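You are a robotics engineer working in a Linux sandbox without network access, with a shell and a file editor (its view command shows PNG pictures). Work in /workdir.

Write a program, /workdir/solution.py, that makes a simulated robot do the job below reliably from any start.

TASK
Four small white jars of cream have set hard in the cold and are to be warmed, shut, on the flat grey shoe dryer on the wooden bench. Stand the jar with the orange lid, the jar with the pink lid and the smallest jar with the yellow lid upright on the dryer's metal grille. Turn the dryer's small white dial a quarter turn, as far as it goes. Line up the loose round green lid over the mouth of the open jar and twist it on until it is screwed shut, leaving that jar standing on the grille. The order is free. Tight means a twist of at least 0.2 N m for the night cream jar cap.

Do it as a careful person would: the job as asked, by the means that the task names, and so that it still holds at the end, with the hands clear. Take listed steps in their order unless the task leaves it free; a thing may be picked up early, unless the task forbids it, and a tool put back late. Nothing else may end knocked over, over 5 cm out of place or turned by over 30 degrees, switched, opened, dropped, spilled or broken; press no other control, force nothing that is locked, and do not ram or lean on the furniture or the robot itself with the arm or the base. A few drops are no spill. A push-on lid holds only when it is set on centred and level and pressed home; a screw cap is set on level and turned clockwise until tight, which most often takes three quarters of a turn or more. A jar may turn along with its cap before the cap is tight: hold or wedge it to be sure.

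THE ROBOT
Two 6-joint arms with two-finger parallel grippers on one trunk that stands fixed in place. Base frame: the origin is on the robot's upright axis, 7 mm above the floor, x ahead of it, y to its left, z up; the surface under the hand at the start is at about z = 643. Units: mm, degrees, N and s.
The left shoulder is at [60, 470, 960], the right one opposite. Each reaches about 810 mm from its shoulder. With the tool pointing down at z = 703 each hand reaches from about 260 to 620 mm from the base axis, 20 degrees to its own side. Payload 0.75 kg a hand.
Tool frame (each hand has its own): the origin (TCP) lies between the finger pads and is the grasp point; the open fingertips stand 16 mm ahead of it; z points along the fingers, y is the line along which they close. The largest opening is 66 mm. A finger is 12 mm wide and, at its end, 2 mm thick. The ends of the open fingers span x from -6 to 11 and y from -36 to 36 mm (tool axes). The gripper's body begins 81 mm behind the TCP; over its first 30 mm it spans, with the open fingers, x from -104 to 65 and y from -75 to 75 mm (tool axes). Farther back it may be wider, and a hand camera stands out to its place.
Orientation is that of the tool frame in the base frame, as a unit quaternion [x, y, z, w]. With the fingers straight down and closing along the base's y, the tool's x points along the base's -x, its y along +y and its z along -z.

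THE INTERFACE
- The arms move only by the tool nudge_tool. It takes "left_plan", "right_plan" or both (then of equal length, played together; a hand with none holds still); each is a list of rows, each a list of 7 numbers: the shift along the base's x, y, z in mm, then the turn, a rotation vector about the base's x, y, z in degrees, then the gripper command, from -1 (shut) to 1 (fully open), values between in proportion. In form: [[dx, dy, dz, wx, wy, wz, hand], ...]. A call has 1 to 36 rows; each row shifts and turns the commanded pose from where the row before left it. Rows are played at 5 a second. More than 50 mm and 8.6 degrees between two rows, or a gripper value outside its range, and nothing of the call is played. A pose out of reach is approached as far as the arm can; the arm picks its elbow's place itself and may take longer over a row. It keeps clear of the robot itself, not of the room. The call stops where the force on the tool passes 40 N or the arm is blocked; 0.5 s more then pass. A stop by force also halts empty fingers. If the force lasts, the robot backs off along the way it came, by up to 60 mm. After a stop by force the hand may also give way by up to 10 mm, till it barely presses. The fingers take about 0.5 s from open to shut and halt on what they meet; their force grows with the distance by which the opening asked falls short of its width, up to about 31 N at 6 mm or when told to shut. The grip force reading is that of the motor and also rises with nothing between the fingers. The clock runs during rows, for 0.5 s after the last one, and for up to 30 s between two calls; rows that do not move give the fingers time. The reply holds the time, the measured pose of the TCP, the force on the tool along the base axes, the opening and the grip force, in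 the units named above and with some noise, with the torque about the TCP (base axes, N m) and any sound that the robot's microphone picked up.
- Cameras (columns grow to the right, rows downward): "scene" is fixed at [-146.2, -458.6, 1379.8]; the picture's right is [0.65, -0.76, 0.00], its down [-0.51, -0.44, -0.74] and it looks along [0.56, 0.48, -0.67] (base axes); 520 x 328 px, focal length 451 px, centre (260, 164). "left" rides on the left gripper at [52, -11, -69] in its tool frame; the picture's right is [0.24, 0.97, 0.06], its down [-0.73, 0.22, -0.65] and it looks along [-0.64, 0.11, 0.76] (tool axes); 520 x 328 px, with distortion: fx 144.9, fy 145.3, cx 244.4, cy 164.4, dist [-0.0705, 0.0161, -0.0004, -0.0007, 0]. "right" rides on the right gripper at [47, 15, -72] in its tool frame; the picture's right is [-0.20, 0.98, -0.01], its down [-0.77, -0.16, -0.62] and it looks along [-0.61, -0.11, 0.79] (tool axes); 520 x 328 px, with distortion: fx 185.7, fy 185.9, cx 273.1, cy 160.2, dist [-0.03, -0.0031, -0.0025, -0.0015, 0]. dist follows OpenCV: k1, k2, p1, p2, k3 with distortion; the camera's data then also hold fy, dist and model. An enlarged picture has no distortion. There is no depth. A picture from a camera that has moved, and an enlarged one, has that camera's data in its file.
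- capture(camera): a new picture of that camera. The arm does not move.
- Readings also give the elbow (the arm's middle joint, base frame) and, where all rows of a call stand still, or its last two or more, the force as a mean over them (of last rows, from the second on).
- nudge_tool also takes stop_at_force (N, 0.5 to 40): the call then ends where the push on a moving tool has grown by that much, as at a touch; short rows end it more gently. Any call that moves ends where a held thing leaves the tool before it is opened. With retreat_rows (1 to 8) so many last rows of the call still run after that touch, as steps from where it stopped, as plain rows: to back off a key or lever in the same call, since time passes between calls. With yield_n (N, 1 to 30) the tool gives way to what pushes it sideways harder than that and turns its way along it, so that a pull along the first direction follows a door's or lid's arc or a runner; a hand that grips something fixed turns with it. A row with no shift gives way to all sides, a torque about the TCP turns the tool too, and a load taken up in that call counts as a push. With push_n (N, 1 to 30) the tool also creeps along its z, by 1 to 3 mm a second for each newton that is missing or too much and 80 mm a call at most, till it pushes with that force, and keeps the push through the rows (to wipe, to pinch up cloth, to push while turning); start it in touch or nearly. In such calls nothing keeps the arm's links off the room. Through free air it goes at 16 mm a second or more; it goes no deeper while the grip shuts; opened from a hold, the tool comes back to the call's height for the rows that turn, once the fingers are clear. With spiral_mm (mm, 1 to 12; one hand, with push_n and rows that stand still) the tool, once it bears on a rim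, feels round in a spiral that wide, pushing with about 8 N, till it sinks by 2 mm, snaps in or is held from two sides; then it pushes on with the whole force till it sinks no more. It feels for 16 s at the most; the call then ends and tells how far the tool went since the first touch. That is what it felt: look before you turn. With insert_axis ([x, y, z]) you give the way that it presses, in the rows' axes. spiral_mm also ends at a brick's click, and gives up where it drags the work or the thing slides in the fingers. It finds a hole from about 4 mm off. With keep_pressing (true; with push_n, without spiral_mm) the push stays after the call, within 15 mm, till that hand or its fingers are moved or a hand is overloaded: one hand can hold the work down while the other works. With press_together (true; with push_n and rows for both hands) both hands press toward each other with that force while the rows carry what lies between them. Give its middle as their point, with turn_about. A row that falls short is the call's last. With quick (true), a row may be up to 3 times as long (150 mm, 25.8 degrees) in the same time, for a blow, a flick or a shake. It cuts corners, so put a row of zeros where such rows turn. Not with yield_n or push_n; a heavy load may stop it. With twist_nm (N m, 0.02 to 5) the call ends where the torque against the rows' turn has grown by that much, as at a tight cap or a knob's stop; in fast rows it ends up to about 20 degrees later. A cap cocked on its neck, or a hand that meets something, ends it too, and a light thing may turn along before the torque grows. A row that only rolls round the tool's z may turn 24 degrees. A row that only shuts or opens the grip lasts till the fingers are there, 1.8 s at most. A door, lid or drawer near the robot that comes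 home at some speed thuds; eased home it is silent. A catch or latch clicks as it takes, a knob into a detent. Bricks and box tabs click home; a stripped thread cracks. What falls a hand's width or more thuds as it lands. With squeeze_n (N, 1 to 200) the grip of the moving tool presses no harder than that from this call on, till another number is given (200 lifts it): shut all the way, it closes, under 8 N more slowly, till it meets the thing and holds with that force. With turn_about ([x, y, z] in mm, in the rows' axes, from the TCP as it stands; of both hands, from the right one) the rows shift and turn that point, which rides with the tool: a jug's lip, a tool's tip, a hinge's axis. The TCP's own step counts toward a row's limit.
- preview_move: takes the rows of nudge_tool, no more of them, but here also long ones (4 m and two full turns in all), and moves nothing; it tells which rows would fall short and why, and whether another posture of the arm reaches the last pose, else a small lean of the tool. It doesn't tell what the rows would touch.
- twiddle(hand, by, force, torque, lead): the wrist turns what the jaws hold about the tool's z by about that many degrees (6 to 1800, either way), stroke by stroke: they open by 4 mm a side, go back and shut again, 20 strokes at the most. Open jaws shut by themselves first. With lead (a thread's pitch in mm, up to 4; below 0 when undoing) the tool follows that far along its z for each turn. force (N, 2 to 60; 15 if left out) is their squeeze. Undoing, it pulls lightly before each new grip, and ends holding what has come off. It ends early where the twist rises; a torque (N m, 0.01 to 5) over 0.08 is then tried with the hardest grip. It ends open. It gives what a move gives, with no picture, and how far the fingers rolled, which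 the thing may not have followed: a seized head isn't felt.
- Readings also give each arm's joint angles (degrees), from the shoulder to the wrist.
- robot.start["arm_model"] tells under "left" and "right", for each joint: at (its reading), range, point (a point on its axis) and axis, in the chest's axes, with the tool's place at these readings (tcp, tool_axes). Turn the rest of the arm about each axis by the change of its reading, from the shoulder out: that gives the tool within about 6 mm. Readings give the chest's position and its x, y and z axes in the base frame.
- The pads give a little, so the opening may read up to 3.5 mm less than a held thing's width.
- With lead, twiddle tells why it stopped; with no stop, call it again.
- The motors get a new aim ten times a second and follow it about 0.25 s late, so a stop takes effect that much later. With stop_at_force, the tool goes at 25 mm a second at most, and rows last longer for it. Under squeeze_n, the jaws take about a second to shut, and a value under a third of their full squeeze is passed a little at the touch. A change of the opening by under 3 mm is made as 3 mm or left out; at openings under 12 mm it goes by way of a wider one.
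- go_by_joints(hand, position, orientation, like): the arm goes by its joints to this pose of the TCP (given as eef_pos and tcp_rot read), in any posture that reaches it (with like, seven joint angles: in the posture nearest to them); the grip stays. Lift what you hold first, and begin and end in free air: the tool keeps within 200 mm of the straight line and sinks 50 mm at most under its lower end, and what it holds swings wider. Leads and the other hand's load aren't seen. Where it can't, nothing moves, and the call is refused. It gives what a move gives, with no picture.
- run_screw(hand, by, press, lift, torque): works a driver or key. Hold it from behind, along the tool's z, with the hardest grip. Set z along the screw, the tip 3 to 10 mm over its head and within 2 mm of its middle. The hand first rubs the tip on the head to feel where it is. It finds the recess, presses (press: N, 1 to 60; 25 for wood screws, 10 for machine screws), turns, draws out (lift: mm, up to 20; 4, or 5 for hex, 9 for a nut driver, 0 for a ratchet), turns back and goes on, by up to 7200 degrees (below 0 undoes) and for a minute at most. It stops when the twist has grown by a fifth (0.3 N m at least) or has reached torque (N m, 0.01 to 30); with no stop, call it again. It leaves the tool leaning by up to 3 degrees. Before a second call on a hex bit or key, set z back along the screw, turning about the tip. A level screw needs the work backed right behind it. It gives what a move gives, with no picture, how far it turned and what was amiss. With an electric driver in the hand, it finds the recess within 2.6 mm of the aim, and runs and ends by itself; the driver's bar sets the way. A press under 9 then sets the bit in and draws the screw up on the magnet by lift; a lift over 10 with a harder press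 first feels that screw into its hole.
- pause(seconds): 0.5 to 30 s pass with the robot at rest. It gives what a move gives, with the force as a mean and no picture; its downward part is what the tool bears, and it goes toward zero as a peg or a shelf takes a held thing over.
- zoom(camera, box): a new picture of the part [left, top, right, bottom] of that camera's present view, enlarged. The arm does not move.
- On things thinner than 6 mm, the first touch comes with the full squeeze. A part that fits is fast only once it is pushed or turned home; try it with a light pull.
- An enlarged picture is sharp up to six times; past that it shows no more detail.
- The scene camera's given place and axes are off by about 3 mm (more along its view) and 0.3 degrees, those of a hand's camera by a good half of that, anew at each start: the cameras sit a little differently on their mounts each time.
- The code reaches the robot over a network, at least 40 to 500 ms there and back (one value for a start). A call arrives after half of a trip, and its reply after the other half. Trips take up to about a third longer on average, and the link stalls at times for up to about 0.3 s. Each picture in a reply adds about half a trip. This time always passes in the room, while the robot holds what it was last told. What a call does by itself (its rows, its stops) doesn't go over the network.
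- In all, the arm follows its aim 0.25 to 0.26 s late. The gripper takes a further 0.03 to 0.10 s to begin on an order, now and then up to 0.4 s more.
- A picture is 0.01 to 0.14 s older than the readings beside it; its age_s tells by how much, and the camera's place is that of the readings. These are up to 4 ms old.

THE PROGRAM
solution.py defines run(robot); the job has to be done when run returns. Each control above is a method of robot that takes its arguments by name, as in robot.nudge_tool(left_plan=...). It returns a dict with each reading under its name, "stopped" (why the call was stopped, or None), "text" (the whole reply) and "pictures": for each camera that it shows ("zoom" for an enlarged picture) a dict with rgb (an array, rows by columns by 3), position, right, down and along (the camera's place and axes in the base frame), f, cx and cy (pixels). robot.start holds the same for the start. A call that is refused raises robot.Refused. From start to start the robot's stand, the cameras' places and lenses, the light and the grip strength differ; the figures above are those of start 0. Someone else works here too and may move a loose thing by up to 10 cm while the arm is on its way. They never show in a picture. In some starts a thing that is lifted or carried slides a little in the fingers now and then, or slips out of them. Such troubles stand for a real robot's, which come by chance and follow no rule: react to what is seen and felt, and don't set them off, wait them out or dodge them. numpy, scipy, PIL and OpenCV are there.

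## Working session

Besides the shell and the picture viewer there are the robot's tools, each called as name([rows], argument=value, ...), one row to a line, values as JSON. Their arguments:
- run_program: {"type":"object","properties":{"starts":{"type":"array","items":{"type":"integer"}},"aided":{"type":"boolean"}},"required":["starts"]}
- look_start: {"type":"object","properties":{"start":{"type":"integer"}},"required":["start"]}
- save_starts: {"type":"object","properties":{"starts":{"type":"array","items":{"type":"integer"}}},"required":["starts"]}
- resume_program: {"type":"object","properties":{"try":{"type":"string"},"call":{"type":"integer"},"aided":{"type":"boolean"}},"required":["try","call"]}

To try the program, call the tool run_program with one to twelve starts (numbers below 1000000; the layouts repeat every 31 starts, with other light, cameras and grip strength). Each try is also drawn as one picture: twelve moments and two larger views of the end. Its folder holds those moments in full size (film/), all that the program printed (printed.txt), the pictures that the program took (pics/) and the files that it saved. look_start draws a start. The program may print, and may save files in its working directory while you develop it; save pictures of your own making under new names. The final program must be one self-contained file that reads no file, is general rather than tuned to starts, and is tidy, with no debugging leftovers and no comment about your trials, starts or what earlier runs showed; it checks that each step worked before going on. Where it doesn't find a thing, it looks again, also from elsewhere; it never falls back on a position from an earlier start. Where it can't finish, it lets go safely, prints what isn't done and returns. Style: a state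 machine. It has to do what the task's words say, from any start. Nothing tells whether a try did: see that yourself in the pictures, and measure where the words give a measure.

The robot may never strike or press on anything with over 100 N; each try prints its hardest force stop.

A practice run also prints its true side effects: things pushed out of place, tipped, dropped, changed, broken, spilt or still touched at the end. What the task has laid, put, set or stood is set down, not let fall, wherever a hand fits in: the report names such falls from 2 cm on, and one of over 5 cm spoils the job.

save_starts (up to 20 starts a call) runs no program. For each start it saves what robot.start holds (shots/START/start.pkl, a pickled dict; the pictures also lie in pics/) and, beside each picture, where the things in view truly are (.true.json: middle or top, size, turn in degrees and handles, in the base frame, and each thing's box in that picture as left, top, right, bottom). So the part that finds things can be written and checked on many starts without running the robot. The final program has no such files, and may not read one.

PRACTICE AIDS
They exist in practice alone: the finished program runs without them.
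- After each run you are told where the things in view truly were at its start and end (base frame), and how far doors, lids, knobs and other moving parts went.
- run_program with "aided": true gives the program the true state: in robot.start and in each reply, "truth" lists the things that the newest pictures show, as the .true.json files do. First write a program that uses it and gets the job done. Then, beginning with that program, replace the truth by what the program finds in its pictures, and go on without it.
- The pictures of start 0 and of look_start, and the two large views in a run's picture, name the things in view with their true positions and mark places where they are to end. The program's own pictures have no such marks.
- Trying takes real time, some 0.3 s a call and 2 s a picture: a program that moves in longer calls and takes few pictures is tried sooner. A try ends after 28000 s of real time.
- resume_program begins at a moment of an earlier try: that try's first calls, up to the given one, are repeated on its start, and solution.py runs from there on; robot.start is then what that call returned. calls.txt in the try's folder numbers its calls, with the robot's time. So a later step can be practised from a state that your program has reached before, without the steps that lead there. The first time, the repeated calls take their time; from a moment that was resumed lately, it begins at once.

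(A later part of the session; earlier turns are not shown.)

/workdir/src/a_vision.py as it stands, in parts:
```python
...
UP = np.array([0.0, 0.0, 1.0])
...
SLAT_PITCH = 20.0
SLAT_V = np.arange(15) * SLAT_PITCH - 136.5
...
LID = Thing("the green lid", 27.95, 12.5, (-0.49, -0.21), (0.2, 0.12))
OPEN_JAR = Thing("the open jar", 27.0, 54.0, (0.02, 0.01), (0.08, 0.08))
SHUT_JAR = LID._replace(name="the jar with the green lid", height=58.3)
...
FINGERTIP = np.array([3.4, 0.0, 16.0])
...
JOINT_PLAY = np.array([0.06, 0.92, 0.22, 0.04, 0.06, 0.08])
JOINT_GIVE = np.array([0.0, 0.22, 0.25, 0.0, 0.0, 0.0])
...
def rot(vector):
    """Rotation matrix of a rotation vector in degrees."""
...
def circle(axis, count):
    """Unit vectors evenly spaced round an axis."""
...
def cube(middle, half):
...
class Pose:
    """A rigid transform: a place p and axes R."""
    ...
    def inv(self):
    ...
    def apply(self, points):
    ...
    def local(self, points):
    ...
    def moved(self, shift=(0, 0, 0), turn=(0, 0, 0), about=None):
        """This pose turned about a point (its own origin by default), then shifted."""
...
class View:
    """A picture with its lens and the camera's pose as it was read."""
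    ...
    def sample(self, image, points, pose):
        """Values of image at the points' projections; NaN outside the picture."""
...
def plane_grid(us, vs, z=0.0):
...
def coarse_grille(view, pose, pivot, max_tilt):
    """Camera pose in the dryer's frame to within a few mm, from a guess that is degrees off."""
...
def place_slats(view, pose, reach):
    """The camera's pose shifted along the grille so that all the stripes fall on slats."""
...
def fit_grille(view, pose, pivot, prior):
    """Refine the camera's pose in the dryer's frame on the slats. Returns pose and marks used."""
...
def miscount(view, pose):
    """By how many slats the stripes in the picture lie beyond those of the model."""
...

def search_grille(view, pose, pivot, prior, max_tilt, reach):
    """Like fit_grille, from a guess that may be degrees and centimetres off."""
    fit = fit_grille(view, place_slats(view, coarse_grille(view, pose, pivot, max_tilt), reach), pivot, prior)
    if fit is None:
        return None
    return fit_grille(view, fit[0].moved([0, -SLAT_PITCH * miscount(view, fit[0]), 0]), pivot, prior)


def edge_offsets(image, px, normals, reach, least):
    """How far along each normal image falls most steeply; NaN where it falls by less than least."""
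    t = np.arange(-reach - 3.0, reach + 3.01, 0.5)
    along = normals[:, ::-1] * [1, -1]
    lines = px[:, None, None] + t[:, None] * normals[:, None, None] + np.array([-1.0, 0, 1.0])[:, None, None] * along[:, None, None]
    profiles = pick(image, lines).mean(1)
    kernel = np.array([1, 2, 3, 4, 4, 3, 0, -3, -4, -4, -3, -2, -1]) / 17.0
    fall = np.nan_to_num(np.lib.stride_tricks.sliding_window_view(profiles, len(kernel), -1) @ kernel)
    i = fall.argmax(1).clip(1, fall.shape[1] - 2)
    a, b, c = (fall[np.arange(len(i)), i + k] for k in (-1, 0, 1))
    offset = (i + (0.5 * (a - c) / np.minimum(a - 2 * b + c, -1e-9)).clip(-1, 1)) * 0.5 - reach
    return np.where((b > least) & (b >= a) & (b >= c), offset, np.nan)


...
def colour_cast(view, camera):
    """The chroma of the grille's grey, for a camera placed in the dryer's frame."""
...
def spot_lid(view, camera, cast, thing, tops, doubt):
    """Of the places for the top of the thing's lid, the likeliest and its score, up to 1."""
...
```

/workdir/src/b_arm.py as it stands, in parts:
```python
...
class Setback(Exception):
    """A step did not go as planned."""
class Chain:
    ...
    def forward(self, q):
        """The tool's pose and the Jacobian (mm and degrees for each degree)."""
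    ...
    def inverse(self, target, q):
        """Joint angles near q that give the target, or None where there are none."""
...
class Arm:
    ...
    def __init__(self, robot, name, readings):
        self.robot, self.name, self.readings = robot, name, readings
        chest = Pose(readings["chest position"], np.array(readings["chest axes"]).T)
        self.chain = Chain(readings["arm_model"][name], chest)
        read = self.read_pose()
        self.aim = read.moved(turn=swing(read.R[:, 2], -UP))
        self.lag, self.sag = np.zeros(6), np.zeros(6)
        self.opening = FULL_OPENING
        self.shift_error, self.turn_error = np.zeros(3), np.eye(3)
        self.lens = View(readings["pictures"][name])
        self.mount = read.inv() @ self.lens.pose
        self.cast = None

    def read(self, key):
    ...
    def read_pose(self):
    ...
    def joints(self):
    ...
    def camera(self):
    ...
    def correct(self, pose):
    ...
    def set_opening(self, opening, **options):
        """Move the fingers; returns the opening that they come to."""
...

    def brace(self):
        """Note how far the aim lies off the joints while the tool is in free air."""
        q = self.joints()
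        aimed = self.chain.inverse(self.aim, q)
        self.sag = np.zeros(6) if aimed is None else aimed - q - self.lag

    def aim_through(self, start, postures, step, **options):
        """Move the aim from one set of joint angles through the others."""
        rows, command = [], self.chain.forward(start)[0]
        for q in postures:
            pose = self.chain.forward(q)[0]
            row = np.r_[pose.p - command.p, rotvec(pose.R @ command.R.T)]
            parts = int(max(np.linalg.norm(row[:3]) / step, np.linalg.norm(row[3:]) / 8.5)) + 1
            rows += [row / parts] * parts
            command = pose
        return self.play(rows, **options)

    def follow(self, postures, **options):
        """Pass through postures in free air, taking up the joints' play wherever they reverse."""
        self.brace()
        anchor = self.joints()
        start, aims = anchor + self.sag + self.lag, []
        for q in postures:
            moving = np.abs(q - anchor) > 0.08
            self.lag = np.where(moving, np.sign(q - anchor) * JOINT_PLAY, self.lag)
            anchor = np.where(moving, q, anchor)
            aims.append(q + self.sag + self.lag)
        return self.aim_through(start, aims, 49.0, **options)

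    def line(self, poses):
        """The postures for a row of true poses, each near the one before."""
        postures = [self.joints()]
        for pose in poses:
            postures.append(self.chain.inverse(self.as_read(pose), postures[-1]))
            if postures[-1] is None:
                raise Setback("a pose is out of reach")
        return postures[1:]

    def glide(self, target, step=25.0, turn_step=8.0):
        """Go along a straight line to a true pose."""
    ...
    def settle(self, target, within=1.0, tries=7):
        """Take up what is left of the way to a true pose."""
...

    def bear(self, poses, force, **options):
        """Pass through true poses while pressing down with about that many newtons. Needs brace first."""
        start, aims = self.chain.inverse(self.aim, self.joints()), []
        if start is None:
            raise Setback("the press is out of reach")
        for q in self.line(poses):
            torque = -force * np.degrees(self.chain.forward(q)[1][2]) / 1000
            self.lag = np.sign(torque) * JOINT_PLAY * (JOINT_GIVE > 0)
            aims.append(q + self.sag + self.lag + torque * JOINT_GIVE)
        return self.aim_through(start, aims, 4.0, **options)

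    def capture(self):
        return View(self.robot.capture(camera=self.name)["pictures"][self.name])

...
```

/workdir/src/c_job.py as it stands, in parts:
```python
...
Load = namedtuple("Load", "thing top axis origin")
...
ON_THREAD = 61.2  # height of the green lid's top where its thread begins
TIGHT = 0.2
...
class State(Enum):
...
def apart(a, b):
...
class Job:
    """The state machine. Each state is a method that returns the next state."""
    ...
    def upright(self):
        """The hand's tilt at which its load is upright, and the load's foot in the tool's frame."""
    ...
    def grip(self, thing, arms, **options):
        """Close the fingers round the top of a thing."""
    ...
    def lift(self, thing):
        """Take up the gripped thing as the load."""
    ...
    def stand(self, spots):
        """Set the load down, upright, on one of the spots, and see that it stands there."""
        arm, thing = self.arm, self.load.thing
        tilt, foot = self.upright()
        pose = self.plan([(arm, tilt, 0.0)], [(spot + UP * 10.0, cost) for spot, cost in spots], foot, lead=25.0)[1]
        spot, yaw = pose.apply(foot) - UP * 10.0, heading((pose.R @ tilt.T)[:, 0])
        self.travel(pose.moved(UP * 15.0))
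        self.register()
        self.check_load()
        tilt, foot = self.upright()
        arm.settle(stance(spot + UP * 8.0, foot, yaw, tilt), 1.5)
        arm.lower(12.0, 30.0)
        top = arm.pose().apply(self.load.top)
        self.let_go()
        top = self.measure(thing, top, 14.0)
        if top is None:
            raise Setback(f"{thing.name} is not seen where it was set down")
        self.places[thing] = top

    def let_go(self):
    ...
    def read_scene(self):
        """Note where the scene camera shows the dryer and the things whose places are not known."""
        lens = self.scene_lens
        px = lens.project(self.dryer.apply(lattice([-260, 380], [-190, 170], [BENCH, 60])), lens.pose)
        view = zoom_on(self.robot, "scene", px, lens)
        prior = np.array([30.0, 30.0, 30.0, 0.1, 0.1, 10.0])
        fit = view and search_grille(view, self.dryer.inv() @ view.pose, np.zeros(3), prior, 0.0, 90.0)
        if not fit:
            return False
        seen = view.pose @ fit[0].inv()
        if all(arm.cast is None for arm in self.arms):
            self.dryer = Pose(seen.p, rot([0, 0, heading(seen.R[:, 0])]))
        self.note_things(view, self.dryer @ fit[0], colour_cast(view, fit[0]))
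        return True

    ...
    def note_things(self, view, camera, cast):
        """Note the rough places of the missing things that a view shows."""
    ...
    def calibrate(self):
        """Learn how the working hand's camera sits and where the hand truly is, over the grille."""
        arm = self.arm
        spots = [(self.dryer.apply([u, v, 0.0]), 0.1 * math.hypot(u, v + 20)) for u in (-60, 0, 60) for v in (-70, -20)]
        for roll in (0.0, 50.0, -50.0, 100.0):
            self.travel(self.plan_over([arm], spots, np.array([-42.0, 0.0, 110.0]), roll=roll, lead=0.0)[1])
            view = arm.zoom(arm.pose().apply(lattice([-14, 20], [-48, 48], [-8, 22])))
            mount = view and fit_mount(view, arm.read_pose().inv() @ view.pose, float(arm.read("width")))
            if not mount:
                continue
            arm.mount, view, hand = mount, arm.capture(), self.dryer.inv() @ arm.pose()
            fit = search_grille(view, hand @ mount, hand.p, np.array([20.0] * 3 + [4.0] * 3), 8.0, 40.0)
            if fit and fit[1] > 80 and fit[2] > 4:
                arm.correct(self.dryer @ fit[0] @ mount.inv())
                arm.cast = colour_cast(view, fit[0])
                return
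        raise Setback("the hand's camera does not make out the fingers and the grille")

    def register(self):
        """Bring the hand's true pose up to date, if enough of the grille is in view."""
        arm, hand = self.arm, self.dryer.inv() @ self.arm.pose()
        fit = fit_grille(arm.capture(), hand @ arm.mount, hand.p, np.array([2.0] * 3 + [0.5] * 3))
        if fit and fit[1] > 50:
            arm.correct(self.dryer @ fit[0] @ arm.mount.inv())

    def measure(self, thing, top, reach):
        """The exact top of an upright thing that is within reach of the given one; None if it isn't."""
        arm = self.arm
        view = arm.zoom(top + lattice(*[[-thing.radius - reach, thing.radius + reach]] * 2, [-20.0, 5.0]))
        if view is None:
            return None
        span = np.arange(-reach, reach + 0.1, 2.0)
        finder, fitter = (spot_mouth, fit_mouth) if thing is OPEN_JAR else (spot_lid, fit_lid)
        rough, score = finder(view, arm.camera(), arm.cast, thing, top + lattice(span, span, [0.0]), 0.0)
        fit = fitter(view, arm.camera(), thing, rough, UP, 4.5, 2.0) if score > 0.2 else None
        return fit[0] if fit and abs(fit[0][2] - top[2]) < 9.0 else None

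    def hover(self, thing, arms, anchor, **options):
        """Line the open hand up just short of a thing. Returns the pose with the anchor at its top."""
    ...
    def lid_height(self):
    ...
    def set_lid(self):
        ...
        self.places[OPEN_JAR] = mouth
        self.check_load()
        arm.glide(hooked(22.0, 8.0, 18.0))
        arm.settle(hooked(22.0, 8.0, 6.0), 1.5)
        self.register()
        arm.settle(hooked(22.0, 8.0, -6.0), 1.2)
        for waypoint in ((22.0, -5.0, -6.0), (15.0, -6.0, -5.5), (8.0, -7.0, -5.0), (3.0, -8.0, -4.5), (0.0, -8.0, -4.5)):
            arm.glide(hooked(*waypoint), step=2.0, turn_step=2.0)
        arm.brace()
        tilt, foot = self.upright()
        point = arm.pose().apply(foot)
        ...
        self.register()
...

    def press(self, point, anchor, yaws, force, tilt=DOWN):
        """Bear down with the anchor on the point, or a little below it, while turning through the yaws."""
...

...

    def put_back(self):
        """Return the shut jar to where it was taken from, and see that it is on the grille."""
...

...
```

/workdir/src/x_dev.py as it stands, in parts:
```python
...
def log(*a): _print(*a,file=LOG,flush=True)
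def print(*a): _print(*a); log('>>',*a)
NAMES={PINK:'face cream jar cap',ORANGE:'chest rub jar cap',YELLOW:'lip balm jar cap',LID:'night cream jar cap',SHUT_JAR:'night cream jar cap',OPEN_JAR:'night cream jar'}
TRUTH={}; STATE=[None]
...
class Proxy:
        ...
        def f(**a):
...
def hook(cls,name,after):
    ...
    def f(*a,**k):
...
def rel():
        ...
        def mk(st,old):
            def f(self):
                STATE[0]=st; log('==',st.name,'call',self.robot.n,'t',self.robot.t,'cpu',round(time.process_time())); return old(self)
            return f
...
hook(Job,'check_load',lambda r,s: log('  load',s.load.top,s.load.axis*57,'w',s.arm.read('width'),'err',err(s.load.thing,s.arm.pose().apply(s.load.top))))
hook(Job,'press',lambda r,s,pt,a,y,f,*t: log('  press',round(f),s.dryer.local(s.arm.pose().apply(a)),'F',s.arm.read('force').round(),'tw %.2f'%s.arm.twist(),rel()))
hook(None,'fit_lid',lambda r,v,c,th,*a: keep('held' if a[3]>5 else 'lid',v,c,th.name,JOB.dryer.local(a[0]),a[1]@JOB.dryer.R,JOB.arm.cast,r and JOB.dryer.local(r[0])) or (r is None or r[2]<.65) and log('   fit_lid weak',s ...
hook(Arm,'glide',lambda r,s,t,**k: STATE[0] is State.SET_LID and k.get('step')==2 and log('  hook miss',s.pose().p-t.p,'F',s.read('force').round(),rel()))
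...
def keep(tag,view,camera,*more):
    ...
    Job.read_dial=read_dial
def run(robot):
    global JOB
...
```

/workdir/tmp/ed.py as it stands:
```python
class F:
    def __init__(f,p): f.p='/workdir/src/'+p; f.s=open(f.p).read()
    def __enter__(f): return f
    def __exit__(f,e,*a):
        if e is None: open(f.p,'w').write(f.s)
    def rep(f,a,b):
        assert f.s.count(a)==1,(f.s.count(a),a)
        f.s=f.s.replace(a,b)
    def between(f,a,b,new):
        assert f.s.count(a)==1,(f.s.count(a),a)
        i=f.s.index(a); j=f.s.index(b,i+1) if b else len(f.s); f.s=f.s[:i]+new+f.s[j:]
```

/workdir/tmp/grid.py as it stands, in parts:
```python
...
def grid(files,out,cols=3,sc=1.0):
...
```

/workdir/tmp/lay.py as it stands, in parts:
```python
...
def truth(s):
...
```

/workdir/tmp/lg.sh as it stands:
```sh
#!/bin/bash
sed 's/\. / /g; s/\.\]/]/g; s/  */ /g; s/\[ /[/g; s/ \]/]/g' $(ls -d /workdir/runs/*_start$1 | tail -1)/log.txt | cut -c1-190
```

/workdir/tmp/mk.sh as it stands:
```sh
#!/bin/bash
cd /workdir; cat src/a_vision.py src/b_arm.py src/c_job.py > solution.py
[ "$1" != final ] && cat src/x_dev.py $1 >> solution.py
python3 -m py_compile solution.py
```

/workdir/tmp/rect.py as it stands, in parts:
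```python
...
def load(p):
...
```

```bash
cd /workdir && ls runs/019_start0/pics | grep png | head -12; bash tmp/lg.sh 0 | grep -E 'measure (or|ye|pi)|load|correct' | head -30 | cut -c1-110; python3 tmp/grid.py tmp/g.png 3 1 $(ls runs/019_start0/pics/*.png | head -6)
```

```text
000_left.png
000_right.png
000_scene.png
001_scene.png
017_zoom.png
022_zoom.png
023_right.png
028_right.png
029_zoom.png
035_zoom.png
050_right.png
052_zoom.png
 correct [21 3 -3.5] [-3.4 -2.4 2]
 correct [-1.8 0.2 -1.8] [0.4 -0.5 0.1]
 correct [-0.8 -0.7 -0.1] [-0.1 0.3 -0.1]
 correct [-0.5 1.2 -0.3] [0.1 -0.1 0.4]
 correct [-0.4 0.3 0.5] [0 0.1 -0.1]
 correct [1.9 -1.1 0.2] [-0.3 -0.3 -0.3]
 correct [-0.4 -0.3 -0.2] [-0.1 0.1 0.1]
 correct [-1.7 0.9 -0.1] [0.3 0.1 0.3]
 measure orange [297.7 -114.3 1.3] err [-0.5 22.2 -3]
 correct [20.4 -1 4.4] [-0.1 2.7 1.5]
 measure orange [299.8 -95.9 3.3] err [1.6 40.6 -1]
 measure orange [300.6 -96.4 4.7] err [2.4 40.1 0.4]
 measure orange [301.4 -96.6 4.7] err [3.2 39.9 0.4]
 load [2.2 -0.1 -4.7] [-4 1.1 -56.8] w 48.8 err [4 40.3 1]
 correct [1.2 1.9 -2.7] [-0.4 -1.8 -1.3]
 load [2.2 -0.2 -3.5] [-4 1.1 -56.8] w 48.8 err [-0.7 39.5 -0.9]
 measure orange [56.6 -3.1 53.2] err [-0.8 41 -1.1]
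 measure yellow [310.5 24.7 -16.5] err [1.9 42.6 1.2]
 measure yellow [309.3 24.4 -17.5] err [0.7 42.4 0.2]
 measure yellow [309.6 23.8 -19.4] err [1 41.8 -1.7]
 load [3.6 -0.3 -4.6] [-0.2 0 -57] w 36.5 err [1 41.3 -0.7]
 correct [0.2 -0.1 -0.9] [0.3 -0.8 0.2]
 load [2.9 -0.2 -3.2] [-0.2 0 -57] w 36.5 err [-0.7 39.7 -1.9]
 measure yellow [-3 -63.8 30.7] err [-2 39.5 -1.6]
 correct [17.4 -4.4 1.5] [0.2 -1 -1.1]
 measure pink [-196.8 -91.7 5.8] err [0.8 20.6 3.6]
 correct [-0.1 0.8 -1.5] [0.1 0.8 -0.6]
 measure pink [-192.8 -91.8 4.6] err [4.8 20.4 2.4]
 measure pink [-198.1 -91.2 3.3] err [-0.5 21 1]
 load [3.8 0.5 -2.9] [-16 -0.1 -54.7] w 57.2 err [-0.1 20.8 -0.8]
```

View /workdir/tmp/g.png

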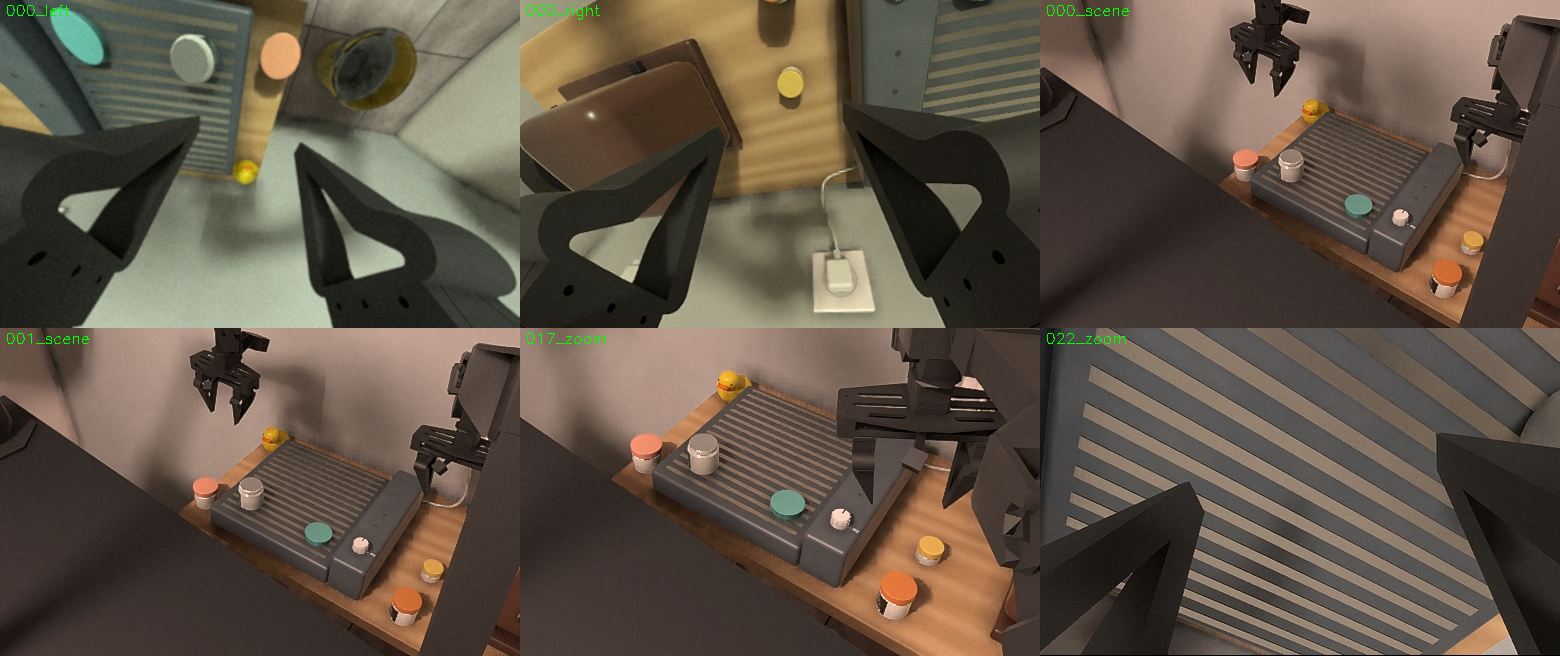

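```bash
cd /workdir && cat runs/019_start0/pics/023_right.json | head -c 700; cat > tmp/ld.py <<'E'
import sys,json,cv2,pickle,glob,numpy as np
sys.path.insert(0,'/workdir/src'); sys.path.insert(0,'/workdir/tmp')
from a_vision import *
from lay import truth
from grid import grid
np.set_printoptions(precision=1,suppress=True,linewidth=170)
def pic(path):
    j=json.load(open(path+'.json')); j['rgb']=cv2.imread(path+'.png')[...,::-1].copy(); return View(j)
def dryer(T):
    g=T['shoe dryer grille']; return Pose(g['top'],rot([0,0,g['yaw']]))
E
cat > tmp/t5.py <<'E'
from ld import *
D=dryer(truth(0)); v=pic('runs/019_start0/pics/023_right'); c=D.inv()@v.pose
piv=c.p+c.R@[0,0,85]; prior=np.array([20.]*3+[4.]*3)
a=coarse_grille(v,c,piv,8.); b=place_slats(v,a,40.); f=fit_grille(v,b,piv,prior)
print(c.p,a.p,b.p,f[0].p,f[1:],miscount(v,f[0]))
s=np.arange(-200,200.,1.2); im=np.nan_to_num(v.sample(v.rgb.astype(np.float32),plane_grid(s,s[::-1]),f[0])).astype(np.uint8)[...,::-1].copy()
for y in SLAT_V:
  for x in(-130,130): cv2.circle(im,(int((x+200)/1.2),int((200-y)/1.2)),2,(0,0,255),-1)
grid([v.rgb[...,::-1].copy(),im],'tmp/g.png',2,1.3)
E
python3 tmp/t5.py
```

```text
{"position": [397.9, -105.7, 872.6], "right": [-0.5599, 0.8285, 0.011], "down": [0.6516, 0.4321, 0.6235], "along": [0.5118, 0.3562, -0.7818], "f": 185.7, "cx": 273.1, "cy": 160.2, "fy": 185.9, "dist": [-0.03, -0.0031, -0.0025, -0.0015, 0], "model": "radial", "age_s": 0.045}[ 46.3 -98.5 179.6] [  42.5 -101.9  173. ] [  38.5 -103.9  173. ] [ 43.2 -98.9 178.3] (np.int64(224), np.int64(14)) -1
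```

View /workdir/tmp/g.png

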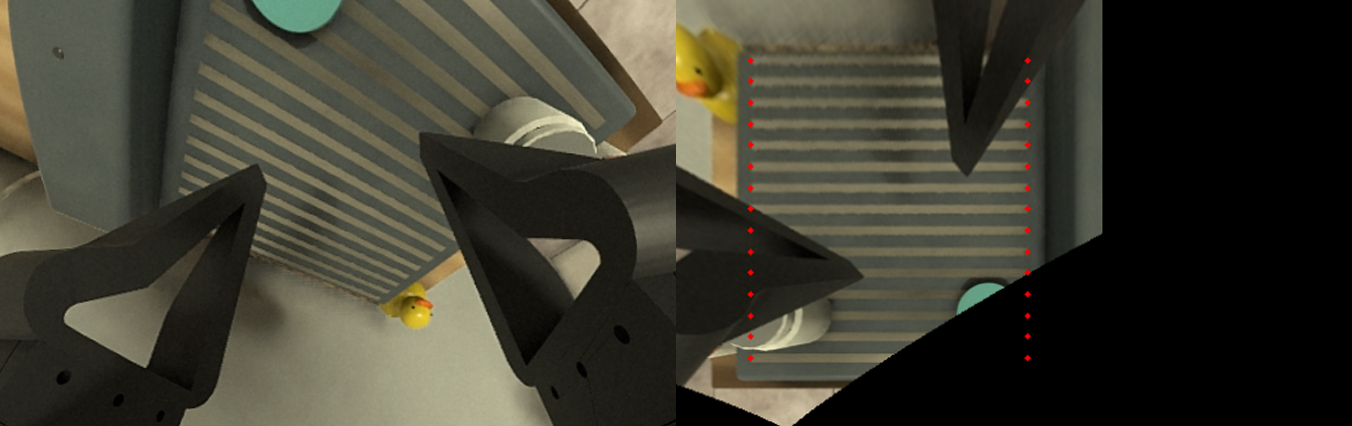

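```bash
cd /workdir && cat > tmp/t5.py <<'E'
from ld import *
ims=[]
print(truth(0)['shoe dryer grille'],truth(0)['shoe dryer'])
for s,n in((0,'017_zoom'),(0,'022_zoom'),(2,None)):
    D=dryer(truth(s)); n=n or sorted(glob.glob('runs/019_start2/pics/*_zoom.png'))[0].split('/')[-1][:-4]
    v=pic(f'runs/019_start{s}/pics/{n}'); c=D.inv()@v.pose
    if n=='022_zoom':
        piv=c.p+c.R@[0,0,85]; prior=np.array([20.]*3+[4.]*3); f=fit_grille(v,place_slats(v,coarse_grille(v,c,piv,8.),8.),piv,prior)[0]
    else: f=fit_grille(v,c,np.zeros(3),np.array([30,30,30,.1,.1,10]))[0]
    s=np.arange(-180,180.,.7); im=np.nan_to_num(v.sample(v.rgb.astype(np.float32),plane_grid(s,s[::-1]),f)*1.6).clip(0,255).astype(np.uint8)[...,::-1].copy()
    for y in SLAT_V:
      for x in(-130,130): cv2.circle(im,(int((x+180)/.7),int((180-y)/.7)),2,(0,0,255),-1)
    ims.append(im)
cv2.imwrite('tmp/g.png',np.hstack(ims))
E
python3 tmp/t5.py
```

```text
{'name': 'shoe dryer grille', 'top': [492.0, -51.0, 693.0], 'size': [280.0, 300.0], 'yaw': -85.0} {'name': 'shoe dryer', 'centre': [495.0, -86.0, 688.0], 'size': [370.0, 320.0, 90.0], 'yaw': -85.0, 'tilt': 0, 'foot_top_z': [643.0, 733.0], 'box': [210, 111, 424, 273]}
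```

View /workdir/tmp/g.png

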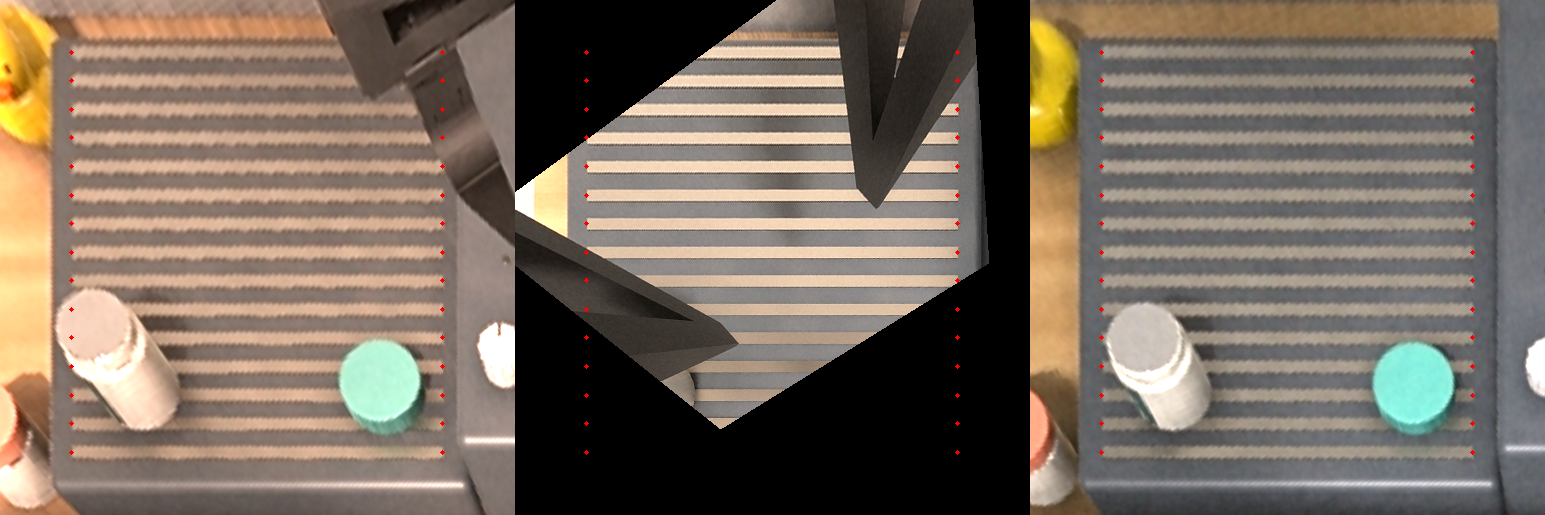

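```bash
cd /workdir && cat > tmp/p.py <<'E'
from ed import F
with F('a_vision.py') as f:
    f.between('def search_grille','def edge_offsets','''def search_grille(view, pose, pivot, prior, max_tilt, reach):
    """Like fit_grille, from a guess that may be degrees and centimetres off. It may be out by a whole slat."""
    return fit_grille(view, place_slats(view, coarse_grille(view, pose, pivot, max_tilt), reach), pivot, prior)


''')
with F('b_arm.py') as f:
    f.between('    def bear(self','    def capture','''    def bear(self, force, turn=0.0, hold=None):
        """Bring the push nearer to so many newtons straight down, and roll the hand clockwise by turn.

        The joints that do not push are steered toward the posture hold.
        """
        q = self.joints()
        start = self.chain.inverse(self.aim, q)
        if start is None:
            raise Setback("the push is out of reach")
        lack = (UP * force - self.read("force")) * [0.5, 0.5, 0.7]
        change = -JOINT_GIVE * (lack @ np.degrees(self.chain.forward(q)[1][:3])) / 1000
        if hold is not None:
            trim = 0.8 * self.trim + 0.35 * (hold - q) * (JOINT_GIVE == 0)
            change, self.trim = change + trim - self.trim, trim
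        else:
            self.trim = np.zeros(6)
        change[5] = turn * (self.chain.axes[5] @ self.chain.tool.R[:, 2])
        self.lag = np.zeros(6)
        stopped = self.aim_through(start, np.linspace(start, start + change, 6)[1:], 5.0)
        if stopped:
            raise Setback(stopped)

''')
    f.rep("self.lag, self.sag = np.zeros(6), np.zeros(6)","self.lag, self.trim = np.zeros(6), np.zeros(6)")
    f.between('    def brace','    def aim_through','')
    f.between('        self.brace()','    def line','''        anchor, aims = self.joints(), []
        start = self.chain.inverse(self.aim, anchor)
        start = anchor + self.lag if start is None else start
        sag = start - anchor - self.lag
        for q in postures:
            moving = np.abs(q - anchor) > 0.08
            self.lag = np.where(moving, np.sign(q - anchor) * JOINT_PLAY, self.lag)
            anchor = np.where(moving, q, anchor)
            aims.append(q + sag + self.lag)
        return self.aim_through(start, aims, 49.0, **options)

''')
with F('c_job.py') as f:
    f.rep('''        seen = view.pose @ fit[0].inv()
''','''        camera = fit[0].moved([0.0, -SLAT_PITCH * miscount(view, fit[0]), 0.0])
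        seen = view.pose @ camera.inv()
''')
    f.rep("self.note_things(view, self.dryer @ fit[0], colour_cast(view, fit[0]))","self.note_things(view, self.dryer @ camera, colour_cast(view, camera))")
    f.rep('''                arm.correct(self.dryer @ fit[0] @ mount.inv())
                arm.cast = colour_cast(view, fit[0])
''','''                arm.cast = colour_cast(view, fit[0])
                cameras = [self.dryer @ fit[0].moved([0.0, SLAT_PITCH * slats, 0.0]) for slats in range(-2, 3)]
                arm.correct(max(cameras, key=lambda camera: self.agreement(view, camera)) @ mount.inv())
''')
    f.between('    def register','    def measure','''    def agreement(self, view, camera):
        """How well a pose of the hand's camera agrees with its readings and with the lids in its view."""
        scores = [spot_lid(view, camera, self.arm.cast, thing, cube(top, 3.0), 0.0)[1]
                  for thing, top in self.places.items() if thing is not OPEN_JAR]
        hand = camera @ self.arm.mount.inv()
        return sum(score for score in scores if score > 0.3) - (apart(hand.p, self.arm.read_pose().p) / 22.0) ** 2

    def register(self):
        """Bring the hand's true pose up to date, if it is over the grille."""
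        arm, hand = self.arm, self.dryer.inv() @ self.arm.pose()
        if abs(hand.p[0]) > 230.0:
            return
        view, prior = arm.capture(), np.array([2.0] * 3 + [0.5] * 3)
        guess = hand @ arm.mount
        for rough in (lambda: guess, lambda: place_slats(view, coarse_grille(view, guess, hand.p, 4.0), 8.0)):
            fit = fit_grille(view, rough(), hand.p, prior)
            seen = fit and fit[1] > 50 and fit[0] @ arm.mount.inv()
            if seen and np.linalg.norm(seen.p - hand.p) < 8.0:
                arm.correct(self.dryer @ seen)
                return

''')
    f.between('''        arm.brace()
        tilt, foot = self.upright()''','        self.register()','''        for force in (5.0, 10.0):
            arm.bear(force)
''')
    f.between('    def press(self','    def put_back','''    def turn_lid(self, turn):
        """Roll the gripped lid clockwise, bearing on it lightly so that the jar stays."""
        arm, start = self.arm, self.arm.pose()
        for _ in range(8):
            arm.bear(12.0 if start.p[2] - arm.pose().p[2] < 6.0 else 6.0, turn / 8)
        arm.bear(0.0)

    def screw(self):
        del self.places[OPEN_JAR]
        self.places[SHUT_JAR], self.load = self.arm.pose().apply(self.load.top), None
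        self.turn_lid(240.0)
        self.let_go()
        return State.TIGHTEN

    def tighten(self):
        """Hold the jar down with the fingertips on its lid, and twist until the jar itself slips round."""
        pose = self.hover(SHUT_JAR, self.arms, FINGERTIP, leans=(0,), roll=150.0)
        if self.lid_height() > ON_THREAD + 2.0:
            return State.UNSCREW
        arm, twists = self.arm, []
        arm.set_opening(46.0)
        arm.settle(pose.moved(UP * 2.0), 1.2)
        arm.bear(10.0)
        posture = arm.joints()
        for force in (20.0, 30.0):
            arm.bear(force, hold=posture)
        while len(twists) < 12 or len(twists) < 20 and np.median(twists[-7:]) < TIGHT + 0.07:
            arm.bear(32.0, 15.0, posture)
            twists.append(arm.twist())
        for force in (0.0, -5.0):
            arm.bear(force)
        self.places[SHUT_JAR] = arm.pose().apply(FINGERTIP)
        arm.glide(arm.pose().moved(UP * 12.0), step=6.0)
        self.let_go()
        self.register()
        self.places[SHUT_JAR] = self.measure(SHUT_JAR, self.places.pop(SHUT_JAR), 14.0)
        twist = float(np.median(twists[-7:]))
        print(f"the lid took a twist of {twist:.2f} N m")
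        if twist < TIGHT + 0.05:
            raise Setback("the lid is not surely tight")
        return State.PUT_BACK

    def unscrew(self):
        """Take a lid that sits too high off the jar again."""
        top = self.places[LID] = self.places.pop(SHUT_JAR)
        self.grip(LID, [self.arm], leans=(0,), roll=-120.0)
        self.turn_lid(-210.0)
        self.lift(LID)
        self.places[OPEN_JAR] = np.r_[top[:2], self.dryer.p[2] + OPEN_JAR.height]
        return State.SET_LID

''')
with F('x_dev.py') as f:
    f.between("hook(Job,'press'","hook(None,'fit_lid'","hook(Arm,'bear',lambda r,s,f,turn=0,hold=None: log('  bear',round(f),JOB.dryer.local(s.pose().apply(FINGERTIP)).round(),'F',s.read('force').round(),'tw %.2f'%s.twist(),'' if hold is None else (s.joints()-hold)[[0,3,4]],rel()))\n")
    f.rep("STATE[0]=st;","STATE[0]=st; snapshot(self,st);")
    f.between("def run(robot)",None,'''hook(Job,'agreement',lambda r,s,v,c: (keep('calib',v,c,r,s.dryer.local(s.arm.read_pose().p)),log('  agree %.2f'%r,(c@s.arm.mount.inv()).p-s.arm.read_pose().p)) if r>-1.5 else 0)
SNAP={}; RESUME=None
def snapshot(j,st):
    P=lambda p: p and (p.p,p.R)
    SNAP[j.robot.n,st.name]=pickle.dumps(dict(dryer=P(j.dryer),arm=j.arm and j.arm.name,load=j.load and (j.load.thing.name,*j.load[1:]),places={t.name:p for t,p in j.places.items()},
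      plain={k:v for k,v in vars(j).items() if k not in('robot','arms','scene_lens','dryer','arm','load','places','tries')},tries={k:v for k,v in j.tries.items() if isinstance(k,str)},
      arms=[dict(aim=P(a.aim),mount=P(a.mount),**{k:getattr(a,k) for k in('lag','trim','opening','shift_error','turn_error','cast')}) for a in j.arms]))
def restore(robot):
    global JOB
    d,key=RESUME; S=pickle.load(open(f'/workdir/runs/{d}/snap.pkl','rb')); z=pickle.loads(S[key]); TRUTH.update({**S['truth0'],**TRUTH})
    robot.start={**S['start'],**{k:v for k,v in robot.start.items() if k!='pictures'}}; robot.n=key[0]; j=JOB=Job(robot); T={t.name:t for t in NAMES}
    vars(j).update(z['plain']); j.tries.update(z['tries']); j.dryer=Pose(*z['dryer']); j.arm={a.name:a for a in j.arms}.get(z['arm'])
    j.load=z['load'] and Load(T[z['load'][0]],*z['load'][1:]); j.places={T[n]:p for n,p in z['places'].items()}
    for a,v in zip(j.arms,z['arms']): vars(a).update(v); a.aim=Pose(*v['aim']); a.mount=Pose(*v['mount'])
    j.survey=lambda: State[key[1]]
def run(robot):
    global JOB
    if RESUME: restore(Proxy(robot))
    else: JOB=Job(Proxy(robot))
    SNAP['start']=dict(JOB.robot.start); SNAP['truth0']=dict(TRUTH)
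    try: JOB.run()
    finally:
        log('end call',JOB.robot.n,'t',JOB.robot.t,'cpu',round(time.process_time()),rel()); pickle.dump(DATA,open('data.pkl','wb')); pickle.dump(SNAP,open('snap.pkl','wb'))
''')
E
python3 tmp/p.py && cat > tmp/rs.sh <<'E'
#!/bin/bash
cd /workdir; echo "RESUME=('$1',($2,'$3'))" > tmp/r.py; [ -n "$4" ] && echo "$4" >> tmp/r.py; bash tmp/mk.sh tmp/r.py
E
bash tmp/mk.sh; df -h /workdir | tail -1
```

```text
/dev/vda        252G  1.6G   80G   2% /
```

run_program(starts=[0,5,6,10], aided=true)

```text
start 0: the program ran to its end; ended at 620 s after 411 calls; force stops 3, the hardest at 40 N; side effects: none; picture: runs/020_start0/film.png
truly, at the start (base frame, mm): chest rub jar middle [382.0, -360.0, 668.0], turned -165.0 degrees; shoe dryer grille top [492.0, -51.0, 693.0], turned -85.0 degrees; lip balm jar middle [501.0, -360.0, 657.0], turned -158.0 degrees; face cream jar middle [363.0, 136.0, 667.0], turned -175.0 degrees; shoe dryer dial middle [398.0, -245.0, 742.0], turned to 0.0 degrees (shut 0.0, open 90.0); night cream jar middle [390.0, 20.0, 720.0], turned -175.0 degrees; face cream jar cap middle [363.0, 136.0, 689.0], turned -175.0 degrees; chest rub jar cap middle [382.0, -360.0, 691.0], turned -165.0 degrees; lip balm jar cap middle [501.0, -360.0, 669.0], turned -158.0 degrees; shoe polisher switch middle [441.0, -527.0, 733.0], slid to -0.0 (shut 0.0, open 12.0); shoe dryer plug middle [738.0, -311.0, 843.0], turned -85.0 degrees; shoe polisher middle [526.0, -620.0, 743.0], turned -85.0 degrees; night cream jar cap middle [405.0, -149.0, 699.0], turned -175.0 degrees; shoe dryer cord middle [712.0, -298.0, 699.0]; shoe dryer middle [495.0, -86.0, 688.0], turned -85.0 degrees; rubber duck middle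 [629.0, 146.0, 680.0], turned -175.0 degrees
truly, at the end (base frame, mm): chest rub jar middle [452.0, -113.0, 718.0], turned -129.0 degrees; shoe dryer grille top [492.0, -51.0, 693.0], turned -85.0 degrees; lip balm jar middle [389.0, -59.0, 707.0], turned -77.0 degrees; face cream jar middle [499.0, 48.0, 717.0], turned -142.0 degrees; shoe dryer dial middle [398.0, -245.0, 742.0], turned to 88.9 degrees (shut 0.0, open 90.0); night cream jar middle [401.0, 23.0, 720.0], turned 85.0 degrees; shoe polisher switch middle [441.0, -527.0, 733.0], slid to -0.0 (shut 0.0, open 12.0); chest rub jar cap middle [452.0, -113.0, 741.0], turned -129.0 degrees; shoe polisher middle [526.0, -620.0, 743.0], turned -85.0 degrees; lip balm jar cap middle [389.0, -59.0, 719.0], turned -77.0 degrees
truly, parts that move: shoe dryer dial turns from 0 (shut) to 90 (open) degrees: 0 at the start, 0 to 89 on the way, 88.9 at the end; shoe polisher switch slides from 0 (shut) to 12 (open) mm: -0 at the start, -0 to -0 on the way, -0 at the end; polisher brush turns from 0 (shut) to 360 (open) degrees: 0 at the start, 0 to 0 on the way, 0 at the end
TIGHTEN: stopped in row 4 (right hand): the force on the tool passed its limit at 40 N (the readings are from after the stop); the commanded pose is now the measured one
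TIGHTEN: stopped in row 5 (right hand): the force on the tool passed its limit at 40 N (the readings are from after the stop); the commanded pose is now the measured one
TIGHTEN: stopped in row 5 (right hand): the force on the tool passed its limit at 40 N (the readings are from after the stop); the commanded pose is now the measured one
the lid took a twist of 0.41 N m
the dial stands at 89 degrees

start 5: the program ran to its end; ended at 254 s after 213 calls; force stops 0; side effects: none; picture: runs/020_start5/film.png
truly, at the start (base frame, mm): chest rub jar middle [632.0, 297.0, 684.0], turned -129.0 degrees; shoe dryer grille top [511.0, 604.0, 708.0], turned -47.0 degrees; lip balm jar middle [701.0, 376.0, 673.0], turned -134.0 degrees; face cream jar middle [304.0, 670.0, 683.0], turned -146.0 degrees; shoe dryer dial middle [558.0, 394.0, 757.0], turned to 0.0 degrees (shut 0.0, open 90.0); night cream jar middle [387.0, 597.0, 735.0], turned -137.0 degrees; night cream jar cap middle [504.0, 474.0, 714.0], turned -137.0 degrees; shoe dryer middle [535.0, 579.0, 703.0], turned -47.0 degrees; face cream jar cap middle [304.0, 670.0, 705.0], turned -146.0 degrees; chest rub jar cap middle [632.0, 297.0, 707.0], turned -129.0 degrees; lip balm jar cap middle [701.0, 376.0, 685.0], turned -134.0 degrees
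truly, at the end (base frame, mm): chest rub jar middle [532.0, 544.0, 734.0], turned -119.0 degrees; lip balm jar middle [701.0, 376.0, 673.0], turned -134.0 degrees; face cream jar middle [464.0, 644.0, 733.0], turned -72.0 degrees; shoe dryer dial middle [557.0, 394.0, 757.0], turned to 90.0 degrees (shut 0.0, open 90.0); night cream jar middle [373.0, 608.0, 735.0], turned 65.0 degrees; night cream jar cap middle [373.0, 608.0, 760.0], turned -68.0 degrees; face cream jar cap middle [464.0, 644.0, 755.0], turned -72.0 degrees; chest rub jar cap middle [532.0, 544.0, 757.0], turned -119.0 degrees; shoe dryer middle [535.0, 579.0, 703.0], turned -47.0 degrees
truly, parts that move: shoe dryer dial turns from 0 (shut) to 90 (open) degrees: 0 at the start, 0 to 90 on the way, 90 at the end; shoe polisher switch slides from 0 (shut) to 12 (open) mm: -0 at the start, -0 to -0 on the way, -0 at the end; polisher brush turns from 0 (shut) to 360 (open) degrees: 0 at the start, 0 to 0 on the way, 0 at the end
the lid took a twist of 0.43 N m
TAKE_JAR: there is no clear way to bring a hand there
TAKE_JAR: there is no clear way to bring a hand there
TAKE_JAR: there is no clear way to bring a hand there
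TAKE_JAR: there is no clear way to bring a hand there
TAKE_JAR: there is no clear way to bring a hand there
the dial stands at 90 degrees
Not done: stand the jar with the yellow lid on the grille

start 6: the program ran to its end; ended at 405 s after 256 calls; force stops 1, the hardest at 42 N; side effects: none; picture: runs/020_start6/film.png
truly, at the start (base frame, mm): chest rub jar middle [273.0, -597.0, 680.0], turned 130.0 degrees; shoe dryer grille top [562.0, -433.0, 704.0], turned -129.0 degrees; lip balm jar middle [347.0, -658.0, 669.0], turned 132.0 degrees; face cream jar middle [599.0, -218.0, 679.0], turned 153.0 degrees; shoe dryer dial middle [361.0, -508.0, 754.0], turned to 0.0 degrees (shut 0.0, open 90.0); night cream jar middle [539.0, -311.0, 731.0], turned 141.0 degrees; night cream jar cap middle [432.0, -444.0, 711.0], turned 141.0 degrees; chest rub jar cap middle [273.0, -597.0, 703.0], turned 130.0 degrees; lip balm jar cap middle [347.0, -658.0, 681.0], turned 132.0 degrees; shoe dryer middle [540.0, -461.0, 699.0], turned -129.0 degrees; shoe polisher switch middle [195.0, -741.0, 744.0], slid to -0.0 (shut 0.0, open 12.0); face cream jar cap middle [599.0, -218.0, 701.0], turned 153.0 degrees; shoe dryer plug middle [560.0, -791.0, 854.0], turned -129.0 degrees; shoe polisher middle [192.0, -867.0, 754.0], turned -129.0 degrees
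truly, at the end (base frame, mm): chest rub jar middle [510.0, -462.0, 730.0], turned 157.0 degrees; shoe dryer grille top [562.0, -433.0, 704.0], turned -129.0 degrees; lip balm jar middle [597.0, -509.0, 719.0], turned 161.0 degrees; face cream jar middle [574.0, -382.0, 729.0], turned -165.0 degrees; shoe dryer dial middle [361.0, -508.0, 754.0], turned to 89.2 degrees (shut 0.0, open 90.0); night cream jar middle [526.0, -298.0, 731.0], turned -129.0 degrees; chest rub jar cap middle [510.0, -462.0, 753.0], turned 157.0 degrees; shoe polisher switch middle [195.0, -741.0, 744.0], slid to -0.0 (shut 0.0, open 12.0); night cream jar cap middle [526.0, -298.0, 756.0], turned 52.0 degrees; face cream jar cap middle [574.0, -382.0, 751.0], turned -165.0 degrees; shoe dryer middle [540.0, -461.0, 699.0], turned -129.0 degrees; lip balm jar cap middle [597.0, -509.0, 731.0], turned 161.0 degrees; shoe dryer plug middle [560.0, -791.0, 854.0], turned -129.0 degrees; shoe polisher middle [192.0, -867.0, 754.0], turned -129.0 degrees
truly, parts that move: shoe dryer dial turns from 0 (shut) to 90 (open) degrees: 0 at the start, 0 to 89.3 on the way, 89.2 at the end; shoe polisher switch slides from 0 (shut) to 12 (open) mm: -0 at the start, -0 to -0 on the way, -0 at the end; polisher brush turns from 0 (shut) to 360 (open) degrees: -0 at the start, -0 to -0 on the way, -0 at the end
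TIGHTEN: stopped in row 5 (right hand): the force on the tool passed its limit at 42 N (the readings are from after the stop); the commanded pose is now the measured one
the lid took a twist of 0.29 N m
the dial stands at 89 degrees

start 10: the program ran to its end; ended at 338 s after 299 calls; force stops 0; side effects: none; picture: runs/020_start10/film.png
truly, at the start (base frame, mm): chest rub jar middle [516.0, -493.0, 680.0], turned 175.0 degrees; shoe dryer grille top [640.0, -179.0, 705.0], turned -88.0 degrees; lip balm jar middle [637.0, -491.0, 669.0], turned -169.0 degrees; face cream jar middle [516.0, 14.0, 679.0], turned -177.0 degrees; shoe dryer dial middle [535.0, -367.0, 754.0], turned to 0.0 degrees (shut 0.0, open 90.0); night cream jar middle [543.0, -102.0, 732.0], turned -178.0 degrees; chest rub jar cap middle [516.0, -493.0, 703.0], turned 175.0 degrees; night cream jar cap middle [548.0, -272.0, 711.0], turned -178.0 degrees; face cream jar cap middle [516.0, 14.0, 701.0], turned -177.0 degrees; lip balm jar cap middle [637.0, -491.0, 681.0], turned -169.0 degrees; shoe polisher middle [640.0, -750.0, 755.0], turned -88.0 degrees; shoe dryer middle [641.0, -214.0, 700.0], turned -88.0 degrees
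truly, at the end (base frame, mm): chest rub jar middle [554.0, -179.0, 730.0], turned -152.0 degrees; shoe dryer grille top [640.0, -179.0, 705.0], turned -89.0 degrees; lip balm jar middle [659.0, -238.0, 719.0], turned -116.0 degrees; face cream jar middle [516.0, 14.0, 679.0], turned -177.0 degrees; shoe dryer dial middle [534.0, -367.0, 754.0], turned to 90.0 degrees (shut 0.0, open 90.0); night cream jar middle [557.0, -87.0, 732.0], turned -178.0 degrees; shoe polisher switch middle [561.0, -652.0, 745.0], slid to -0.0 (shut 0.0, open 12.0); night cream jar cap middle [547.0, -272.0, 711.0], turned -179.0 degrees
truly, parts that move: shoe dryer dial turns from 0 (shut) to 90 (open) degrees: 0 at the start, 0 to 90 on the way, 90 at the end; shoe polisher switch slides from 0 (shut) to 12 (open) mm: -0 at the start, -0 to -0 on the way, -0 at the end; polisher brush turns from 0 (shut) to 360 (open) degrees: 0 at the start, 0 to 0 on the way, 0 at the end
BRING_JAR_NEAR: there is no clear way to bring a hand there
BRING_JAR_NEAR: there is no clear way to bring a hand there
BRING_JAR_NEAR: there is no clear way to bring a hand there
BRING_JAR_NEAR: there is no clear way to bring a hand there
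BRING_JAR_NEAR: there is no clear way to bring a hand there
STAND_JAR: the jar with the yellow lid is not seen where it was set down
TAKE_JAR: there is no clear way to bring a hand there
TAKE_JAR: there is no clear way to bring a hand there
TAKE_JAR: there is no clear way to bring a hand there
TAKE_JAR: there is no clear way to bring a hand there
TAKE_JAR: there is no clear way to bring a hand there
the dial stands at 90 degrees
Not done: screw the green lid on tight
Not done: stand the jar with the pink lid on the grille
```

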